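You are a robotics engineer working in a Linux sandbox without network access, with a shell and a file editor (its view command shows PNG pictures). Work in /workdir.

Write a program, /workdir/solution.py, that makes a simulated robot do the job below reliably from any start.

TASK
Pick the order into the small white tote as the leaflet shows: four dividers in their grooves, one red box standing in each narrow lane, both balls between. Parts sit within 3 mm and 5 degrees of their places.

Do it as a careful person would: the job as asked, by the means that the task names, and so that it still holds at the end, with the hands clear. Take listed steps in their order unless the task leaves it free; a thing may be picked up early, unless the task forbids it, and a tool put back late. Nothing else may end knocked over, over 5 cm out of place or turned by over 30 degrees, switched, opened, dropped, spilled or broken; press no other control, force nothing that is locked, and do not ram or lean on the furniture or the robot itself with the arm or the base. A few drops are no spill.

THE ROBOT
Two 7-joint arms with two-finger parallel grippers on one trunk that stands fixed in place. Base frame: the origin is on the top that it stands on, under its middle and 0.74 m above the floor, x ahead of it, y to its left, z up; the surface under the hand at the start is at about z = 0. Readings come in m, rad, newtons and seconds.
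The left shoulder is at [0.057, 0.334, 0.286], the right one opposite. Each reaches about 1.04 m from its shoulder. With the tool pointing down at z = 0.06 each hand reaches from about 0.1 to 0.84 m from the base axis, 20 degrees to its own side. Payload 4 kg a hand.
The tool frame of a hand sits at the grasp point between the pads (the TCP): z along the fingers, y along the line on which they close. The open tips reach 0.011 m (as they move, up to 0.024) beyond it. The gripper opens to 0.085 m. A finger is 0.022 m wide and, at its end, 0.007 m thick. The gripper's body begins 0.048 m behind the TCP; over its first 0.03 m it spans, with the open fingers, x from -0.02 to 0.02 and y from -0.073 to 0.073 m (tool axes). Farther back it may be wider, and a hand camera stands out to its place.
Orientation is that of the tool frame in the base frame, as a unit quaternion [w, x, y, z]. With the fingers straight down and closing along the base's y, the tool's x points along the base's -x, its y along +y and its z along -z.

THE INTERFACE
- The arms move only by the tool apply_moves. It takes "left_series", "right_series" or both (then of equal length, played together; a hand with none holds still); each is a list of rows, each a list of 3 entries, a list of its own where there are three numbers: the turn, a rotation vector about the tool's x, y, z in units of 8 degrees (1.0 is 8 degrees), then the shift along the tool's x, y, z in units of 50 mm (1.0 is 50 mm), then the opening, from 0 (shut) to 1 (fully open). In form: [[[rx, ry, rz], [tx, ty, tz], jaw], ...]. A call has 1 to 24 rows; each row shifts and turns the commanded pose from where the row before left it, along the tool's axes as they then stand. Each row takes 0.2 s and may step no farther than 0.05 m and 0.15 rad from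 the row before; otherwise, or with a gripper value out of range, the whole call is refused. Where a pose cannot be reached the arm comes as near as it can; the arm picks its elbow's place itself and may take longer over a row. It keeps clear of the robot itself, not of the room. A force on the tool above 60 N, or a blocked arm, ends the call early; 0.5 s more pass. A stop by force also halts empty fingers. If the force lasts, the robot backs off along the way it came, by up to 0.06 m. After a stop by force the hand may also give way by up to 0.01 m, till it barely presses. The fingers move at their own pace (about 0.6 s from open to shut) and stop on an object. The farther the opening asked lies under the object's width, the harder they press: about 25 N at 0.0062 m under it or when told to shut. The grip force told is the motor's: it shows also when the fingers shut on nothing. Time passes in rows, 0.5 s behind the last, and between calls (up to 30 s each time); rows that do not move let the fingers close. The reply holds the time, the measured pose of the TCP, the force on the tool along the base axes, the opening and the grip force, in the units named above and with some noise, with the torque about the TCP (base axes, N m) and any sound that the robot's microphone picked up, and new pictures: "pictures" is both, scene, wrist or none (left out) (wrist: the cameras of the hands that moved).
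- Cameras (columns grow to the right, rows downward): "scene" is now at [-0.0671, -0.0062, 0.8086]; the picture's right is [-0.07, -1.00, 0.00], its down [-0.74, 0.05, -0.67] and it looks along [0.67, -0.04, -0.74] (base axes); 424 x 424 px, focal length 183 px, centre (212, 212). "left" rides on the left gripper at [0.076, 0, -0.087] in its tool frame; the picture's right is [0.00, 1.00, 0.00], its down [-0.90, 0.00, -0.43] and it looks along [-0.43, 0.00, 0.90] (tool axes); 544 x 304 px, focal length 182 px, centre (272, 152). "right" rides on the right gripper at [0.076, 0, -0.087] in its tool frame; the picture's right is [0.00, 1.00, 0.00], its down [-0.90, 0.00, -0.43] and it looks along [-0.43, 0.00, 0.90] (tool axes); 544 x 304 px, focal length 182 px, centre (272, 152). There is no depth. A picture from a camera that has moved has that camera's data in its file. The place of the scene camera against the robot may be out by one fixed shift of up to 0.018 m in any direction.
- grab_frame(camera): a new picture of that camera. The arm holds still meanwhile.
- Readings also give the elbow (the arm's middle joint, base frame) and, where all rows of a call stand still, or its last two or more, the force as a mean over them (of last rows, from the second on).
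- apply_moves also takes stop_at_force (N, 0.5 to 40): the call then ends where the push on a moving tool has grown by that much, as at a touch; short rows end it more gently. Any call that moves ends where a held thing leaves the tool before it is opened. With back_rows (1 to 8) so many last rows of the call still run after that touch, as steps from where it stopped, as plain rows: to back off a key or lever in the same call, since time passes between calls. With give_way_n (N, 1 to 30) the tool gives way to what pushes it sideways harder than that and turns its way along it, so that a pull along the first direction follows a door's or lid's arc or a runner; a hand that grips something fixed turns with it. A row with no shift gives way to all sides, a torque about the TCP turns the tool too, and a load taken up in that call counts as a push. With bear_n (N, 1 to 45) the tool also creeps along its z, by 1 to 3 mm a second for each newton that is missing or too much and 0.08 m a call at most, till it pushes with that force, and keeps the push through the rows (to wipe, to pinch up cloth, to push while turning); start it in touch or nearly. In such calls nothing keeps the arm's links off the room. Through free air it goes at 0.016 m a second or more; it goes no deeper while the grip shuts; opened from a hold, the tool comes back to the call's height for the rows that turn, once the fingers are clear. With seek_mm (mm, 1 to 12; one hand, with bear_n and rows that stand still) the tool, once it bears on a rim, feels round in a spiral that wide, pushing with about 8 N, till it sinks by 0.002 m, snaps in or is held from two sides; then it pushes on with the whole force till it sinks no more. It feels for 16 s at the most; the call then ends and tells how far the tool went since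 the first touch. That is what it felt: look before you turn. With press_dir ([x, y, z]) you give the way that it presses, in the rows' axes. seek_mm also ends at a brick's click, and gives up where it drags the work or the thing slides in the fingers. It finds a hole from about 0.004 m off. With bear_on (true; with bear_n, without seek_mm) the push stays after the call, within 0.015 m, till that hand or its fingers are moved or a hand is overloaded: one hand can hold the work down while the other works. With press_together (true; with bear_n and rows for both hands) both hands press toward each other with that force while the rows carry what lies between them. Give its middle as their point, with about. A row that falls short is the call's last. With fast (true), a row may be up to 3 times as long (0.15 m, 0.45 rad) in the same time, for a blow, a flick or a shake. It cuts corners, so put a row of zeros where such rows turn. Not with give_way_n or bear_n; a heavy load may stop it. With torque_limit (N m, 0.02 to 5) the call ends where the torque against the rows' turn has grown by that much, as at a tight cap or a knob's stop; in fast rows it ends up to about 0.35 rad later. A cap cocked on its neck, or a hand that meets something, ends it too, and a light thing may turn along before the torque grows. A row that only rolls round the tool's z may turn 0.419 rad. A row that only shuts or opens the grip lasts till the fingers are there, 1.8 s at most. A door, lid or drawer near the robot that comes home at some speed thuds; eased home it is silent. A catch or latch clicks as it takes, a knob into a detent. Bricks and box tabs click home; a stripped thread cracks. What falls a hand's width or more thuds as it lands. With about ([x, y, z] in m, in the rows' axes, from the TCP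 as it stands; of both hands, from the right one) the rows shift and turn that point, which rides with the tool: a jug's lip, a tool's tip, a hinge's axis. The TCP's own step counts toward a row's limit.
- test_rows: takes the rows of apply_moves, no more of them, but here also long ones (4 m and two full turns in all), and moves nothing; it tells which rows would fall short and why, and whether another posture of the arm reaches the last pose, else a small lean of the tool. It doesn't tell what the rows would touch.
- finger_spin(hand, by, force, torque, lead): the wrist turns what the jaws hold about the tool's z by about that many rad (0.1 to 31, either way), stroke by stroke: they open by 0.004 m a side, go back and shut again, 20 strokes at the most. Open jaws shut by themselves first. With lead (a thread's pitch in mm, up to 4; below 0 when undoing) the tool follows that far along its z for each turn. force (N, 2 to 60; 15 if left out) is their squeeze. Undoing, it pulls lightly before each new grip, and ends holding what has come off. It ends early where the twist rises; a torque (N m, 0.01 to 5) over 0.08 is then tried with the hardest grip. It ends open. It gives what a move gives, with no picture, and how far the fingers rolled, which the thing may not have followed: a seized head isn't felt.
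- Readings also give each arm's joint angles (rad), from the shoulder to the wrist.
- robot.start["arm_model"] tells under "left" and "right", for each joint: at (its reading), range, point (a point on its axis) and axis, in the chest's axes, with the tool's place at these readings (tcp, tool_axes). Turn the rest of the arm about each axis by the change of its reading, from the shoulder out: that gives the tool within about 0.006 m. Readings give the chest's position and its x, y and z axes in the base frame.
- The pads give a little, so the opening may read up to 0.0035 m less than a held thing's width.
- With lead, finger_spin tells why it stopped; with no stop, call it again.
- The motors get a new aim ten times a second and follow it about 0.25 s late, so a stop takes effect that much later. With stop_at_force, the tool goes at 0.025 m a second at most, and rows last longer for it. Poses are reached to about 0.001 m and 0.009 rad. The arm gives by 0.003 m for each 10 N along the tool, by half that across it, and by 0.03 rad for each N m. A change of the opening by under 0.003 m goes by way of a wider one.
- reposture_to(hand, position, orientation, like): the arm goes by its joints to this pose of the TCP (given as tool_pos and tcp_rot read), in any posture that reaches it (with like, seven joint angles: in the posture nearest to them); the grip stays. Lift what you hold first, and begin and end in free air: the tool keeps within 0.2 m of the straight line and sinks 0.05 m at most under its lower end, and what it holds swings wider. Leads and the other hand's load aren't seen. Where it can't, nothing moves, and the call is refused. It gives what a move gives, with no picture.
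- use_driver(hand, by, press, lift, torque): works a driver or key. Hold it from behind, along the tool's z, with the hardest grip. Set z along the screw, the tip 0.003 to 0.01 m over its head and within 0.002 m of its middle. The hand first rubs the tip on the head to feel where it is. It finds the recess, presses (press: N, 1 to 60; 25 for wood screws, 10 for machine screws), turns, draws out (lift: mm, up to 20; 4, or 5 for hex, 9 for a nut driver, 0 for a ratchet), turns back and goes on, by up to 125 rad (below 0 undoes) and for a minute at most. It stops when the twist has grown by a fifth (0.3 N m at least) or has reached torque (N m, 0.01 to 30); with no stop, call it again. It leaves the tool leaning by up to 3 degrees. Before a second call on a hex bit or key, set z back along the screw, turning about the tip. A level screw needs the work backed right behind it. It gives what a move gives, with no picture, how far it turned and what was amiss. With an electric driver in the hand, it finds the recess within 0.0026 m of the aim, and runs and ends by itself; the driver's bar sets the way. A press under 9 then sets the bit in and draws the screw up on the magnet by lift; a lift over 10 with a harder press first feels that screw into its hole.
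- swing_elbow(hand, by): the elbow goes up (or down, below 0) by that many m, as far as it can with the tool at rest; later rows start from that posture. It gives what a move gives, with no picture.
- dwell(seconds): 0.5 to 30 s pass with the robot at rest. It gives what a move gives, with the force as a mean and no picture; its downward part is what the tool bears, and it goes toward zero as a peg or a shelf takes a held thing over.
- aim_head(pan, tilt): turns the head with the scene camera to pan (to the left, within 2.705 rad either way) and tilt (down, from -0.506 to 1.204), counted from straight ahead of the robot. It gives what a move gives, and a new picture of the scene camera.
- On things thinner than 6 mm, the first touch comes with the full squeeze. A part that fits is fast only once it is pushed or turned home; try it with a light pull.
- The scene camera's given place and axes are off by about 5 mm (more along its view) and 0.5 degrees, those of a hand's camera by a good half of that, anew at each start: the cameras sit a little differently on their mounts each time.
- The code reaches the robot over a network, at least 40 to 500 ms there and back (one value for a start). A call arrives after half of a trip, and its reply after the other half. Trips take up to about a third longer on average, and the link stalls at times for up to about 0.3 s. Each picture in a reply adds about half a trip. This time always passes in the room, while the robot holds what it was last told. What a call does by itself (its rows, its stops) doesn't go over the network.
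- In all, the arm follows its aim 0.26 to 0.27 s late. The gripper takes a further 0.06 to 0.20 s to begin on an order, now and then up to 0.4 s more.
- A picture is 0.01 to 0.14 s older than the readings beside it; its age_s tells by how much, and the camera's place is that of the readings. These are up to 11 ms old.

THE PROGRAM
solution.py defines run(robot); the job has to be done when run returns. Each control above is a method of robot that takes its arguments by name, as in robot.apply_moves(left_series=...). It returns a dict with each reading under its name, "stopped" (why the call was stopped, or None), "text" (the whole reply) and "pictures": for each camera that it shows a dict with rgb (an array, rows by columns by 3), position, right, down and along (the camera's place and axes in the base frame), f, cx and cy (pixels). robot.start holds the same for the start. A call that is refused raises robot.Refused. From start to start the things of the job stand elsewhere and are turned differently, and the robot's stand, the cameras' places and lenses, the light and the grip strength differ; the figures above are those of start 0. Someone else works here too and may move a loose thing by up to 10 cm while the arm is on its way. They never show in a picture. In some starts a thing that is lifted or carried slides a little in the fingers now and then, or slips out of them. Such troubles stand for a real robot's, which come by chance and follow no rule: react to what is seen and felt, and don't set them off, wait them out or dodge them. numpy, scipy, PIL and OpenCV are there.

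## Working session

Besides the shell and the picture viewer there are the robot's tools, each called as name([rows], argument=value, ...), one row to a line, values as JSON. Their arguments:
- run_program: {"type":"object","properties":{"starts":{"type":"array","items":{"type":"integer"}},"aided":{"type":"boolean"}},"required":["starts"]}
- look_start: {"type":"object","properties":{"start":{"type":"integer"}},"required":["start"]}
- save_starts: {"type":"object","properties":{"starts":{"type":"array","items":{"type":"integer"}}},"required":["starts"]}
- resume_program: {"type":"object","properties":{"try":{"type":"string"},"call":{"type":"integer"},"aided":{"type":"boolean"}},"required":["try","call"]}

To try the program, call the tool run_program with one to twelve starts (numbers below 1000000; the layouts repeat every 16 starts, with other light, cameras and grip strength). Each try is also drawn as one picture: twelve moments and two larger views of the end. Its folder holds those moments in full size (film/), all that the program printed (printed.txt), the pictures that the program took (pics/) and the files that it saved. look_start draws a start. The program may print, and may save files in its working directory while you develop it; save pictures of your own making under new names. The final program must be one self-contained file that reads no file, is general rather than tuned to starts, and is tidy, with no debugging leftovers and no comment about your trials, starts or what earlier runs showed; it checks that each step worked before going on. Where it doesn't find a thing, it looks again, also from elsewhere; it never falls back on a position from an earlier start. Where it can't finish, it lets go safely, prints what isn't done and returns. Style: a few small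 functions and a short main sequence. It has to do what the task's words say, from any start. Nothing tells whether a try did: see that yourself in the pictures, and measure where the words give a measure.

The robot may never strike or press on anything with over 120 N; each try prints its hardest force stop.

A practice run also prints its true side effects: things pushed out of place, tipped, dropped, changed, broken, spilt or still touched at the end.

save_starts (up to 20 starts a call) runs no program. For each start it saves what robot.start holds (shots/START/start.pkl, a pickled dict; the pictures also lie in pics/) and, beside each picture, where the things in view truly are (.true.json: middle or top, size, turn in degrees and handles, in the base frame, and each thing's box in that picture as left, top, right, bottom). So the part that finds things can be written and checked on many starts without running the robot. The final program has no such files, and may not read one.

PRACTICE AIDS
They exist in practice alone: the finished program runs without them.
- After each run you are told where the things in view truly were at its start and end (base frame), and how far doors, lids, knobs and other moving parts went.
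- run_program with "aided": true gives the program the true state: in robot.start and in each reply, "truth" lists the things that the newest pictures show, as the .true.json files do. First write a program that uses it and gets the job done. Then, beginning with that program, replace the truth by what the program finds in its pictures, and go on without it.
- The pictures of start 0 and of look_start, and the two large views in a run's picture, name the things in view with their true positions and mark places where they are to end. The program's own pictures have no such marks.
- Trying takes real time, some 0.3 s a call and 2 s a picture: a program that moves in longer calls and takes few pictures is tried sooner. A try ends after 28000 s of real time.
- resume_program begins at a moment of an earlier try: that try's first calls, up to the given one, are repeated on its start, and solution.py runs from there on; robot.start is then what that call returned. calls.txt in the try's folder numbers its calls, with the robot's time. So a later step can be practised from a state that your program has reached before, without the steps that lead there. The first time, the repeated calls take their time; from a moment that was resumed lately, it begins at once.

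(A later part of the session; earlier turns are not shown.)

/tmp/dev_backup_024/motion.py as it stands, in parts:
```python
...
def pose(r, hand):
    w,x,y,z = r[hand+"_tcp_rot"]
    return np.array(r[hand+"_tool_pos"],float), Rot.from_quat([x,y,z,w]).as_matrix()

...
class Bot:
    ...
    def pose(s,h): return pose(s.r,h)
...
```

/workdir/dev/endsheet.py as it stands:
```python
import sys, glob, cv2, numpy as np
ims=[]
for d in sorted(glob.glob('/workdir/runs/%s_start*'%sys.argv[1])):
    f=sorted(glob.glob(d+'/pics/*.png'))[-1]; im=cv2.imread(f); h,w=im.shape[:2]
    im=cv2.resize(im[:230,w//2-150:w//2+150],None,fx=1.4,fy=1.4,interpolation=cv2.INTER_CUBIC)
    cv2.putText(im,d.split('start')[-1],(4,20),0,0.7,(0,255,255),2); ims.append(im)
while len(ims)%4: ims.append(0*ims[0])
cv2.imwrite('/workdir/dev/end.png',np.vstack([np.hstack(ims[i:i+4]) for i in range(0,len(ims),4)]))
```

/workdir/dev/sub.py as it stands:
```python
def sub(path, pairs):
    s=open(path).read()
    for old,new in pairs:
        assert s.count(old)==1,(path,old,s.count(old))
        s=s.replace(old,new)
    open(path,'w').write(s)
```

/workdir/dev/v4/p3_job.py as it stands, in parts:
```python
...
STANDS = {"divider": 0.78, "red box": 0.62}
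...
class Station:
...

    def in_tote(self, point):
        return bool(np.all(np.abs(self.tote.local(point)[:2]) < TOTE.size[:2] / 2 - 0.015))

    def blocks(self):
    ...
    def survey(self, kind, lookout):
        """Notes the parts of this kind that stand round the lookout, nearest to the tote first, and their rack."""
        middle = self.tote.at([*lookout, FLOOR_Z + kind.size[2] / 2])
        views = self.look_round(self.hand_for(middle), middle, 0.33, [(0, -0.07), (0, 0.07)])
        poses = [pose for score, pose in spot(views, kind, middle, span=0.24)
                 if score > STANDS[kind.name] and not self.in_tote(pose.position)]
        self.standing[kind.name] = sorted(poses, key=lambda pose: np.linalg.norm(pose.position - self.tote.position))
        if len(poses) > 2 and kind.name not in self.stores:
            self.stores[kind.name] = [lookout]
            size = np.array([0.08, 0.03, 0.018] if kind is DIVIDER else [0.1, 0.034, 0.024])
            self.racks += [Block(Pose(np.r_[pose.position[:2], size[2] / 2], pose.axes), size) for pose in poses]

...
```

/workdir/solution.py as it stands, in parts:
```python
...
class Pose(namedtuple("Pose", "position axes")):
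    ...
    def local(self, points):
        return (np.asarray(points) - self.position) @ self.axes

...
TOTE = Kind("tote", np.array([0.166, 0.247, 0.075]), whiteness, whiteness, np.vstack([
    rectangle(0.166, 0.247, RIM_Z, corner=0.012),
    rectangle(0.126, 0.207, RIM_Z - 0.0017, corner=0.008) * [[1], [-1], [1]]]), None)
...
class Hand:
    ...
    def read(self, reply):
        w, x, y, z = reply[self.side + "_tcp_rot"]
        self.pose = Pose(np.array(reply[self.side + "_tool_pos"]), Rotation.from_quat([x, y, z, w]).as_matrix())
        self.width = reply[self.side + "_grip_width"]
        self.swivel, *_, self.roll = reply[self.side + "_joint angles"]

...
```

```bash
cd /workdir/dev && python - <<'E'
from sub import sub
sub('p3_job.py',[("""    def in_tote(self, point):
        return bool(np.all(np.abs(self.tote.local(point)[:2]) < TOTE.size[:2] / 2 - 0.015))
""","""    def in_tote(self, point, margin=-0.015):
        return bool(np.all(np.abs(self.tote.local(point)[:2]) < TOTE.size[:2] / 2 + margin))
"""),("""                 if score > STANDS[kind.name] and not self.in_tote(pose.position)]
""","""                 if score > STANDS[kind.name] and not self.in_tote(pose.position, margin=0.008)]
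""")])
E
cd /workdir && dev/build.sh clean && awk 'length>120{print FILENAME": "FNR": "length}' solution.py; diff solution_v4.py solution.py; cp solution.py solution_v5.py; mkdir -p dev/v5 && cp dev/p?_*.py dev/v5/
```

```text
1075 clean.py
652,653c652,653
<     def in_tote(self, point):
<         return bool(np.all(np.abs(self.tote.local(point)[:2]) < TOTE.size[:2] / 2 - 0.015))
---
>     def in_tote(self, point, margin=-0.015):
>         return bool(np.all(np.abs(self.tote.local(point)[:2]) < TOTE.size[:2] / 2 + margin))
741c741
<                  if score > STANDS[kind.name] and not self.in_tote(pose.position)]
---
>                  if score > STANDS[kind.name] and not self.in_tote(pose.position, margin=0.008)]
```

run_program(starts=[147,148,149,150,151,152,153,154,155,156,157,158])

```text
start 147: the program ran to its end; ended at 1066 s after 574 calls; force stops 0; side effects: none; picture: runs/042_start147/film.png
truly, at the start (base frame, m): short divider middle [0.39, 0.259, 0.036], turned 90.0 degrees; short divider middle [0.39, 0.301, 0.036], turned 90.0 degrees; short divider middle [0.39, 0.349, 0.036], turned 90.0 degrees; short divider middle [0.39, 0.391, 0.036], turned 90.0 degrees; small red box middle [0.425, -0.322, 0.05], turned -180.0 degrees; small red box middle [0.425, -0.267, 0.05], turned -180.0 degrees; small red box middle [0.425, -0.212, 0.05], turned -180.0 degrees; small red box middle [0.425, -0.157, 0.05], turned -180.0 degrees; toy football middle [0.545, 0.27, 0.029], turned 100.0 degrees; toy ball middle [0.545, 0.36, 0.029], turned 100.0 degrees; leaflet middle [0.195, -0.017, 0.133], turned 81.0 degrees; small order tote middle [0.425, 0.05, 0.038], turned 90.0 degrees
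truly, at the end (base frame, m): short divider middle [0.424, 0.014, 0.036], turned -90.0 degrees; short divider middle [0.425, 0.084, 0.036], turned 90.0 degrees; small red box middle [0.425, -0.037, 0.05], turned 179.0 degrees; small red box middle [0.425, -0.003, 0.05], turned 180.0 degrees; small red box middle [0.426, 0.102, 0.05], turned 180.0 degrees; small red box middle [0.425, 0.137, 0.05], turned 180.0 degrees; toy football middle [0.454, 0.05, 0.03], turned 99.0 degrees; toy ball middle [0.395, 0.05, 0.03], turned 100.0 degrees

start 148: the program ran to its end; ended at 665 s after 389 calls; force stops 0; side effects: none; picture: runs/042_start148/film.png
truly, at the start (base frame, m): short divider middle [0.44, 0.209, 0.036], turned 90.0 degrees; short divider middle [0.44, 0.251, 0.036], turned 90.0 degrees; short divider middle [0.44, 0.299, 0.036], turned 90.0 degrees; short divider middle [0.44, 0.341, 0.036], turned 90.0 degrees; small red box middle [0.475, -0.373, 0.05], turned 180.0 degrees; small red box middle [0.475, -0.318, 0.05], turned 180.0 degrees; small red box middle [0.475, -0.263, 0.05], turned 180.0 degrees; small red box middle [0.475, -0.208, 0.05], turned 180.0 degrees; toy football middle [0.595, 0.22, 0.029], turned 100.0 degrees; toy ball middle [0.595, 0.31, 0.029], turned 100.0 degrees; small order tote middle [0.475, 0.0, 0.038], turned 90.0 degrees; leaflet middle [0.21, -0.05, 0.133], turned 93.0 degrees
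truly, at the end (base frame, m): short divider middle [0.476, 0.069, 0.036], turned 90.0 degrees; short divider middle [0.476, 0.034, 0.036], turned 90.0 degrees; short divider middle [0.475, -0.036, 0.036], turned 90.0 degrees; small red box middle [0.476, -0.088, 0.05], turned 180.0 degrees; small red box middle [0.476, -0.052, 0.05], turned -180.0 degrees; small red box middle [0.475, 0.052, 0.05], turned 180.0 degrees; small red box middle [0.476, 0.088, 0.05], turned -180.0 degrees; toy football middle [0.504, 0.0, 0.03], turned 100.0 degrees; toy ball middle [0.446, 0.0, 0.03], turned 100.0 degrees

start 149: the program ran to its end; ended at 605 s after 360 calls; force stops 0; side effects: none; picture: runs/042_start149/film.png
truly, at the start (base frame, m): short divider middle [0.44, 0.259, 0.036], turned 90.0 degrees; short divider middle [0.44, 0.301, 0.036], turned 90.0 degrees; short divider middle [0.44, 0.349, 0.036], turned 90.0 degrees; short divider middle [0.44, 0.391, 0.036], turned 90.0 degrees; small red box middle [0.475, -0.323, 0.05], turned 180.0 degrees; small red box middle [0.475, -0.268, 0.05], turned 180.0 degrees; small red box middle [0.475, -0.213, 0.05], turned 180.0 degrees; small red box middle [0.475, -0.158, 0.05], turned 180.0 degrees; toy football middle [0.595, 0.27, 0.029], turned 100.0 degrees; toy ball middle [0.595, 0.36, 0.029], turned 100.0 degrees; small order tote middle [0.475, 0.05, 0.038], turned 90.0 degrees; leaflet middle [0.204, -0.017, 0.133], turned 79.0 degrees
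truly, at the end (base frame, m): short divider middle [0.475, 0.12, 0.036], turned 90.0 degrees; short divider middle [0.475, 0.085, 0.036], turned 90.0 degrees; short divider middle [0.477, 0.014, 0.036], turned 90.0 degrees; small red box middle [0.476, -0.038, 0.05], turned -180.0 degrees; small red box middle [0.476, -0.004, 0.05], turned 180.0 degrees; small red box middle [0.476, 0.102, 0.05], turned -180.0 degrees; small red box middle [0.475, 0.137, 0.05], turned 180.0 degrees; toy football middle [0.505, 0.05, 0.03], turned 100.0 degrees; toy ball middle [0.447, 0.049, 0.03], turned 100.0 degrees

start 150: the program ran to its end; ended at 564 s after 357 calls; force stops 0; side effects: none; picture: runs/042_start150/film.png
truly, at the start (base frame, m): short divider middle [0.53, 0.402, 0.036], turned 45.0 degrees; short divider middle [0.559, 0.432, 0.036], turned 45.0 degrees; short divider middle [0.594, 0.466, 0.036], turned 45.0 degrees; short divider middle [0.623, 0.495, 0.036], turned 45.0 degrees; small red box middle [0.143, -0.034, 0.05], turned 135.0 degrees; small red box middle [0.182, 0.005, 0.05], turned 135.0 degrees; small red box middle [0.221, 0.044, 0.05], turned 135.0 degrees; small red box middle [0.26, 0.083, 0.05], turned 135.0 degrees; toy football middle [0.647, 0.3, 0.029], turned 55.0 degrees; toy ball middle [0.711, 0.364, 0.029], turned 55.0 degrees; leaflet middle [0.246, 0.54, 0.133], turned 42.0 degrees; small order tote middle [0.407, 0.23, 0.038], turned 45.0 degrees
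truly, at the end (base frame, m): short divider middle [0.432, 0.253, 0.036], turned 44.0 degrees; short divider middle [0.382, 0.205, 0.036], turned 44.0 degrees; small red box middle [0.344, 0.168, 0.05], turned 134.0 degrees; small red box middle [0.371, 0.193, 0.05], turned 134.0 degrees; small red box middle [0.446, 0.266, 0.05], turned 135.0 degrees; small red box middle [0.468, 0.29, 0.05], turned 134.0 degrees; toy football middle [0.428, 0.207, 0.03], turned 56.0 degrees; toy ball middle [0.386, 0.249, 0.03], turned 55.0 degrees; leaflet middle [0.246, 0.54, 0.133], turned 42.0 degrees; small order tote middle [0.407, 0.229, 0.038], turned 45.0 degrees

start 151: the program ran to its end; ended at 587 s after 387 calls; force stops 0; side effects: none; picture: runs/042_start151/film.png
truly, at the start (base frame, m): short divider middle [0.44, 0.309, 0.036], turned 90.0 degrees; short divider middle [0.44, 0.351, 0.036], turned 90.0 degrees; short divider middle [0.44, 0.399, 0.036], turned 90.0 degrees; short divider middle [0.44, 0.441, 0.036], turned 90.0 degrees; small red box middle [0.475, -0.272, 0.05], turned -180.0 degrees; small red box middle [0.475, -0.217, 0.05], turned -180.0 degrees; small red box middle [0.475, -0.162, 0.05], turned -180.0 degrees; small red box middle [0.475, -0.107, 0.05], turned -180.0 degrees; toy football middle [0.595, 0.32, 0.029], turned 100.0 degrees; toy ball middle [0.595, 0.41, 0.029], turned 100.0 degrees; leaflet middle [0.22, -0.01, 0.133], turned 87.0 degrees; small order tote middle [0.475, 0.1, 0.038], turned 90.0 degrees
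truly, at the end (base frame, m): short divider middle [0.476, 0.135, 0.036], turned 90.0 degrees; short divider middle [0.475, 0.065, 0.036], turned 90.0 degrees; small red box middle [0.477, 0.011, 0.05], turned 180.0 degrees; small red box middle [0.475, 0.048, 0.05], turned -180.0 degrees; small red box middle [0.475, 0.154, 0.05], turned 179.0 degrees; small red box middle [0.476, 0.186, 0.05], turned 180.0 degrees; toy football middle [0.505, 0.099, 0.03], turned 100.0 degrees; toy ball middle [0.446, 0.099, 0.03], turned 100.0 degrees

start 152: the program ran to its end; ended at 662 s after 394 calls; force stops 0; side effects: none; picture: runs/042_start152/film.png
truly, at the start (base frame, m): short divider middle [0.44, 0.209, 0.036], turned 90.0 degrees; short divider middle [0.44, 0.251, 0.036], turned 90.0 degrees; short divider middle [0.44, 0.299, 0.036], turned 90.0 degrees; short divider middle [0.44, 0.341, 0.036], turned 90.0 degrees; small red box middle [0.475, -0.372, 0.05], turned -180.0 degrees; small red box middle [0.475, -0.317, 0.05], turned -180.0 degrees; small red box middle [0.475, -0.262, 0.05], turned -180.0 degrees; small red box middle [0.475, -0.207, 0.05], turned -180.0 degrees; toy football middle [0.595, 0.22, 0.029], turned 100.0 degrees; toy ball middle [0.595, 0.31, 0.029], turned 100.0 degrees; small order tote middle [0.475, 0.0, 0.038], turned 90.0 degrees; leaflet middle [0.208, 0.033, 0.133], turned 97.0 degrees
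truly, at the end (base frame, m): short divider middle [0.476, 0.069, 0.036], turned 90.0 degrees; short divider middle [0.477, 0.035, 0.036], turned 90.0 degrees; short divider middle [0.476, -0.036, 0.036], turned 90.0 degrees; small red box middle [0.477, -0.086, 0.05], turned -180.0 degrees; small red box middle [0.476, -0.054, 0.05], turned -180.0 degrees; small red box middle [0.476, 0.053, 0.05], turned -180.0 degrees; small red box middle [0.475, 0.088, 0.05], turned -180.0 degrees; toy football middle [0.507, -0.001, 0.03], turned 101.0 degrees; toy ball middle [0.447, -0.002, 0.03], turned 100.0 degrees

start 153: the program ran to its end; ended at 609 s after 372 calls; force stops 0; side effects: none; picture: runs/042_start153/film.png
truly, at the start (base frame, m): short divider middle [0.44, 0.309, 0.036], turned 90.0 degrees; short divider middle [0.44, 0.351, 0.036], turned 90.0 degrees; short divider middle [0.44, 0.399, 0.036], turned 90.0 degrees; short divider middle [0.44, 0.441, 0.036], turned 90.0 degrees; small red box middle [0.475, -0.273, 0.05], turned 180.0 degrees; small red box middle [0.475, -0.218, 0.05], turned 180.0 degrees; small red box middle [0.475, -0.163, 0.05], turned 180.0 degrees; small red box middle [0.475, -0.108, 0.05], turned 180.0 degrees; toy football middle [0.595, 0.32, 0.029], turned 100.0 degrees; toy ball middle [0.595, 0.41, 0.029], turned 100.0 degrees; leaflet middle [0.215, -0.021, 0.133], turned 108.0 degrees; small order tote middle [0.475, 0.1, 0.038], turned 90.0 degrees
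truly, at the end (base frame, m): short divider middle [0.476, 0.133, 0.036], turned 90.0 degrees; short divider middle [0.475, 0.063, 0.036], turned 90.0 degrees; small red box middle [0.475, 0.012, 0.05], turned 179.0 degrees; small red box middle [0.474, 0.046, 0.05], turned 179.0 degrees; small red box middle [0.475, 0.151, 0.05], turned 180.0 degrees; small red box middle [0.476, 0.186, 0.05], turned 179.0 degrees; toy football middle [0.504, 0.099, 0.03], turned 100.0 degrees; toy ball middle [0.446, 0.099, 0.03], turned 100.0 degrees

start 154: the program ran to its end; ended at 867 s after 527 calls; force stops 0; side effects: none; picture: runs/042_start154/film.png
truly, at the start (base frame, m): short divider middle [0.44, 0.309, 0.036], turned 90.0 degrees; short divider middle [0.44, 0.351, 0.036], turned 90.0 degrees; short divider middle [0.44, 0.399, 0.036], turned 90.0 degrees; short divider middle [0.44, 0.441, 0.036], turned 90.0 degrees; small red box middle [0.475, -0.272, 0.05], turned -180.0 degrees; small red box middle [0.475, -0.217, 0.05], turned -180.0 degrees; small red box middle [0.475, -0.162, 0.05], turned -180.0 degrees; small red box middle [0.475, -0.107, 0.05], turned -180.0 degrees; toy football middle [0.595, 0.32, 0.029], turned 100.0 degrees; toy ball middle [0.595, 0.41, 0.029], turned 100.0 degrees; small order tote middle [0.475, 0.1, 0.038], turned 90.0 degrees; leaflet middle [0.197, -0.012, 0.133], turned 102.0 degrees
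truly, at the end (base frame, m): short divider middle [0.475, 0.067, 0.036], turned 90.0 degrees; short divider middle [0.475, 0.137, 0.036], turned 90.0 degrees; small red box middle [0.474, 0.015, 0.05], turned -180.0 degrees; small red box middle [0.475, 0.048, 0.05], turned -180.0 degrees; small red box middle [0.474, 0.155, 0.05], turned 180.0 degrees; small red box middle [0.474, 0.189, 0.05], turned 180.0 degrees; toy football middle [0.504, 0.101, 0.03], turned 100.0 degrees; toy ball middle [0.444, 0.102, 0.03], turned 100.0 degrees

start 155: the program ran to its end; ended at 700 s after 389 calls; force stops 0; side effects: none; picture: runs/042_start155/film.png
truly, at the start (base frame, m): short divider middle [0.44, 0.209, 0.036], turned 90.0 degrees; short divider middle [0.44, 0.251, 0.036], turned 90.0 degrees; short divider middle [0.44, 0.299, 0.036], turned 90.0 degrees; short divider middle [0.44, 0.341, 0.036], turned 90.0 degrees; small red box middle [0.475, -0.372, 0.05], turned -180.0 degrees; small red box middle [0.475, -0.317, 0.05], turned -180.0 degrees; small red box middle [0.475, -0.262, 0.05], turned -180.0 degrees; small red box middle [0.475, -0.207, 0.05], turned -180.0 degrees; toy football middle [0.595, 0.22, 0.029], turned 100.0 degrees; toy ball middle [0.595, 0.31, 0.029], turned 100.0 degrees; small order tote middle [0.475, 0.0, 0.038], turned 90.0 degrees; leaflet middle [0.212, 0.048, 0.133], turned 85.0 degrees
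truly, at the end (base frame, m): short divider middle [0.475, -0.068, 0.036], turned 90.0 degrees; short divider middle [0.475, 0.037, 0.036], turned 90.0 degrees; short divider middle [0.475, -0.033, 0.036], turned 90.0 degrees; small red box middle [0.474, -0.086, 0.05], turned 179.0 degrees; small red box middle [0.474, -0.05, 0.05], turned 180.0 degrees; small red box middle [0.475, 0.054, 0.05], turned 180.0 degrees; small red box middle [0.476, 0.089, 0.05], turned 179.0 degrees; toy football middle [0.505, 0.002, 0.03], turned 100.0 degrees; toy ball middle [0.445, 0.002, 0.03], turned 100.0 degrees

start 156: the program ran to its end; ended at 591 s after 374 calls; force stops 0; side effects: none; picture: runs/042_start156/film.png
truly, at the start (base frame, m): short divider middle [0.44, 0.209, 0.036], turned 90.0 degrees; short divider middle [0.44, 0.251, 0.036], turned 90.0 degrees; short divider middle [0.44, 0.299, 0.036], turned 90.0 degrees; short divider middle [0.44, 0.341, 0.036], turned 90.0 degrees; small red box middle [0.475, -0.372, 0.05], turned -180.0 degrees; small red box middle [0.475, -0.317, 0.05], turned -180.0 degrees; small red box middle [0.475, -0.262, 0.05], turned -180.0 degrees; small red box middle [0.475, -0.207, 0.05], turned -180.0 degrees; toy football middle [0.595, 0.22, 0.029], turned 100.0 degrees; toy ball middle [0.595, 0.31, 0.029], turned 100.0 degrees; small order tote middle [0.475, 0.0, 0.038], turned 90.0 degrees; leaflet middle [0.202, -0.014, 0.133], turned 79.0 degrees
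truly, at the end (base frame, m): short divider middle [0.476, 0.071, 0.036], turned 90.0 degrees; short divider middle [0.475, 0.035, 0.036], turned 90.0 degrees; short divider middle [0.475, -0.035, 0.036], turned 90.0 degrees; small red box middle [0.475, -0.087, 0.05], turned 180.0 degrees; small red box middle [0.475, -0.052, 0.05], turned 180.0 degrees; small red box middle [0.476, 0.054, 0.05], turned 180.0 degrees; small red box middle [0.476, 0.088, 0.05], turned 180.0 degrees; toy football middle [0.505, 0.001, 0.03], turned 100.0 degrees; toy ball middle [0.446, 0.0, 0.03], turned 99.0 degrees

start 157: the program ran to its end; ended at 657 s after 377 calls; force stops 0; side effects: none; picture: runs/042_start157/film.png
truly, at the start (base frame, m): short divider middle [0.44, 0.109, 0.036], turned 90.0 degrees; short divider middle [0.44, 0.151, 0.036], turned 90.0 degrees; short divider middle [0.44, 0.199, 0.036], turned 90.0 degrees; short divider middle [0.44, 0.241, 0.036], turned 90.0 degrees; small red box middle [0.475, -0.472, 0.05], turned -180.0 degrees; small red box middle [0.475, -0.417, 0.05], turned -180.0 degrees; small red box middle [0.475, -0.362, 0.05], turned -180.0 degrees; small red box middle [0.475, -0.307, 0.05], turned -180.0 degrees; toy football middle [0.595, 0.12, 0.029], turned 100.0 degrees; toy ball middle [0.595, 0.21, 0.029], turned 100.0 degrees; leaflet middle [0.224, 0.022, 0.133], turned 89.0 degrees; small order tote middle [0.475, -0.1, 0.038], turned 90.0 degrees
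truly, at the end (base frame, m): short divider middle [0.475, -0.065, 0.036], turned 90.0 degrees; short divider middle [0.475, -0.135, 0.036], turned 90.0 degrees; small red box middle [0.476, -0.187, 0.05], turned 180.0 degrees; small red box middle [0.475, -0.153, 0.05], turned -180.0 degrees; small red box middle [0.474, -0.048, 0.05], turned -180.0 degrees; small red box middle [0.475, -0.012, 0.05], turned -180.0 degrees; toy football middle [0.505, -0.1, 0.03], turned 100.0 degrees; toy ball middle [0.446, -0.1, 0.03], turned 101.0 degrees

start 158: the program ran to its end; ended at 721 s after 406 calls; force stops 0; side effects: none; picture: runs/042_start158/film.png
truly, at the start (base frame, m): short divider middle [0.44, 0.309, 0.036], turned 90.0 degrees; short divider middle [0.44, 0.351, 0.036], turned 90.0 degrees; short divider middle [0.44, 0.399, 0.036], turned 90.0 degrees; short divider middle [0.44, 0.441, 0.036], turned 90.0 degrees; small red box middle [0.475, -0.272, 0.05], turned -180.0 degrees; small red box middle [0.475, -0.217, 0.05], turned -180.0 degrees; small red box middle [0.475, -0.162, 0.05], turned -180.0 degrees; small red box middle [0.475, -0.107, 0.05], turned -180.0 degrees; toy football middle [0.595, 0.32, 0.029], turned 100.0 degrees; toy ball middle [0.595, 0.41, 0.029], turned 100.0 degrees; small order tote middle [0.475, 0.1, 0.038], turned 90.0 degrees; leaflet middle [0.214, 0.011, 0.133], turned 85.0 degrees
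truly, at the end (base frame, m): short divider middle [0.475, 0.136, 0.036], turned 90.0 degrees; short divider middle [0.476, 0.067, 0.036], turned 90.0 degrees; small red box middle [0.476, 0.015, 0.05], turned -179.0 degrees; small red box middle [0.475, 0.05, 0.05], turned -179.0 degrees; small red box middle [0.475, 0.155, 0.05], turned -179.0 degrees; small red box middle [0.476, 0.19, 0.05], turned -180.0 degrees; toy football middle [0.504, 0.102, 0.03], turned 100.0 degrees; toy ball middle [0.446, 0.102, 0.03], turned 100.0 degrees
```

```bash
cd /workdir; cmp solution.py solution_v5.py && cmp solution.py runs/042_start147/solution.py && echo same; cat runs/042_start*/printed.txt; python dev/verify.py 042_start; python dev/endsheet.py 042
```

```text
same
147 d-0.5 d+0.1 d-0.5 d-0.6 b1.0 b1.2 b1.7 b1.7
148 d-0.4 d-0.2 d-0.6 d+0.7 b0.8 b0.2 b1.0 b0.4
149 d+0.3 d-0.3 d-0.6 d+0.3 b0.6 b1.2 b1.0 b0.5
150 d+0.2 d+0.0 d+0.4 d-0.7 b1.6 b1.1 b1.3 b0.8
151 d-0.1 d+0.2 d+0.4 d-0.3 b1.0 b2.1 b0.7 b1.7
152 d-0.3 d+0.0 d-0.5 d+0.3 b0.3 b0.4 b1.1 b1.5
153 d-0.2 d-0.4 d-0.3 d-0.4 b0.6 b0.7 b0.8 b0.9
154 d+0.5 d+0.7 d+0.2 d-0.0 b0.5 b0.7 b1.2 b0.4
155 d-0.2 d+0.9 b0.3 b0.3 b0.4
156 d+0.8 d-0.4 d-0.3 d-0.1 b1.0 b0.9 b0.7 b0.4
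157 d+0.5 d-0.3 d-0.1 d+0.8 b1.0 b0.6 b0.9 b0.9
158 d+0.2 d-0.6 d+0.3 d+0.7 b1.6 b0.8 b0.0 b1.0
```

View /workdir/dev/end.png

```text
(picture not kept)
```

View /workdir/dev/end2.png

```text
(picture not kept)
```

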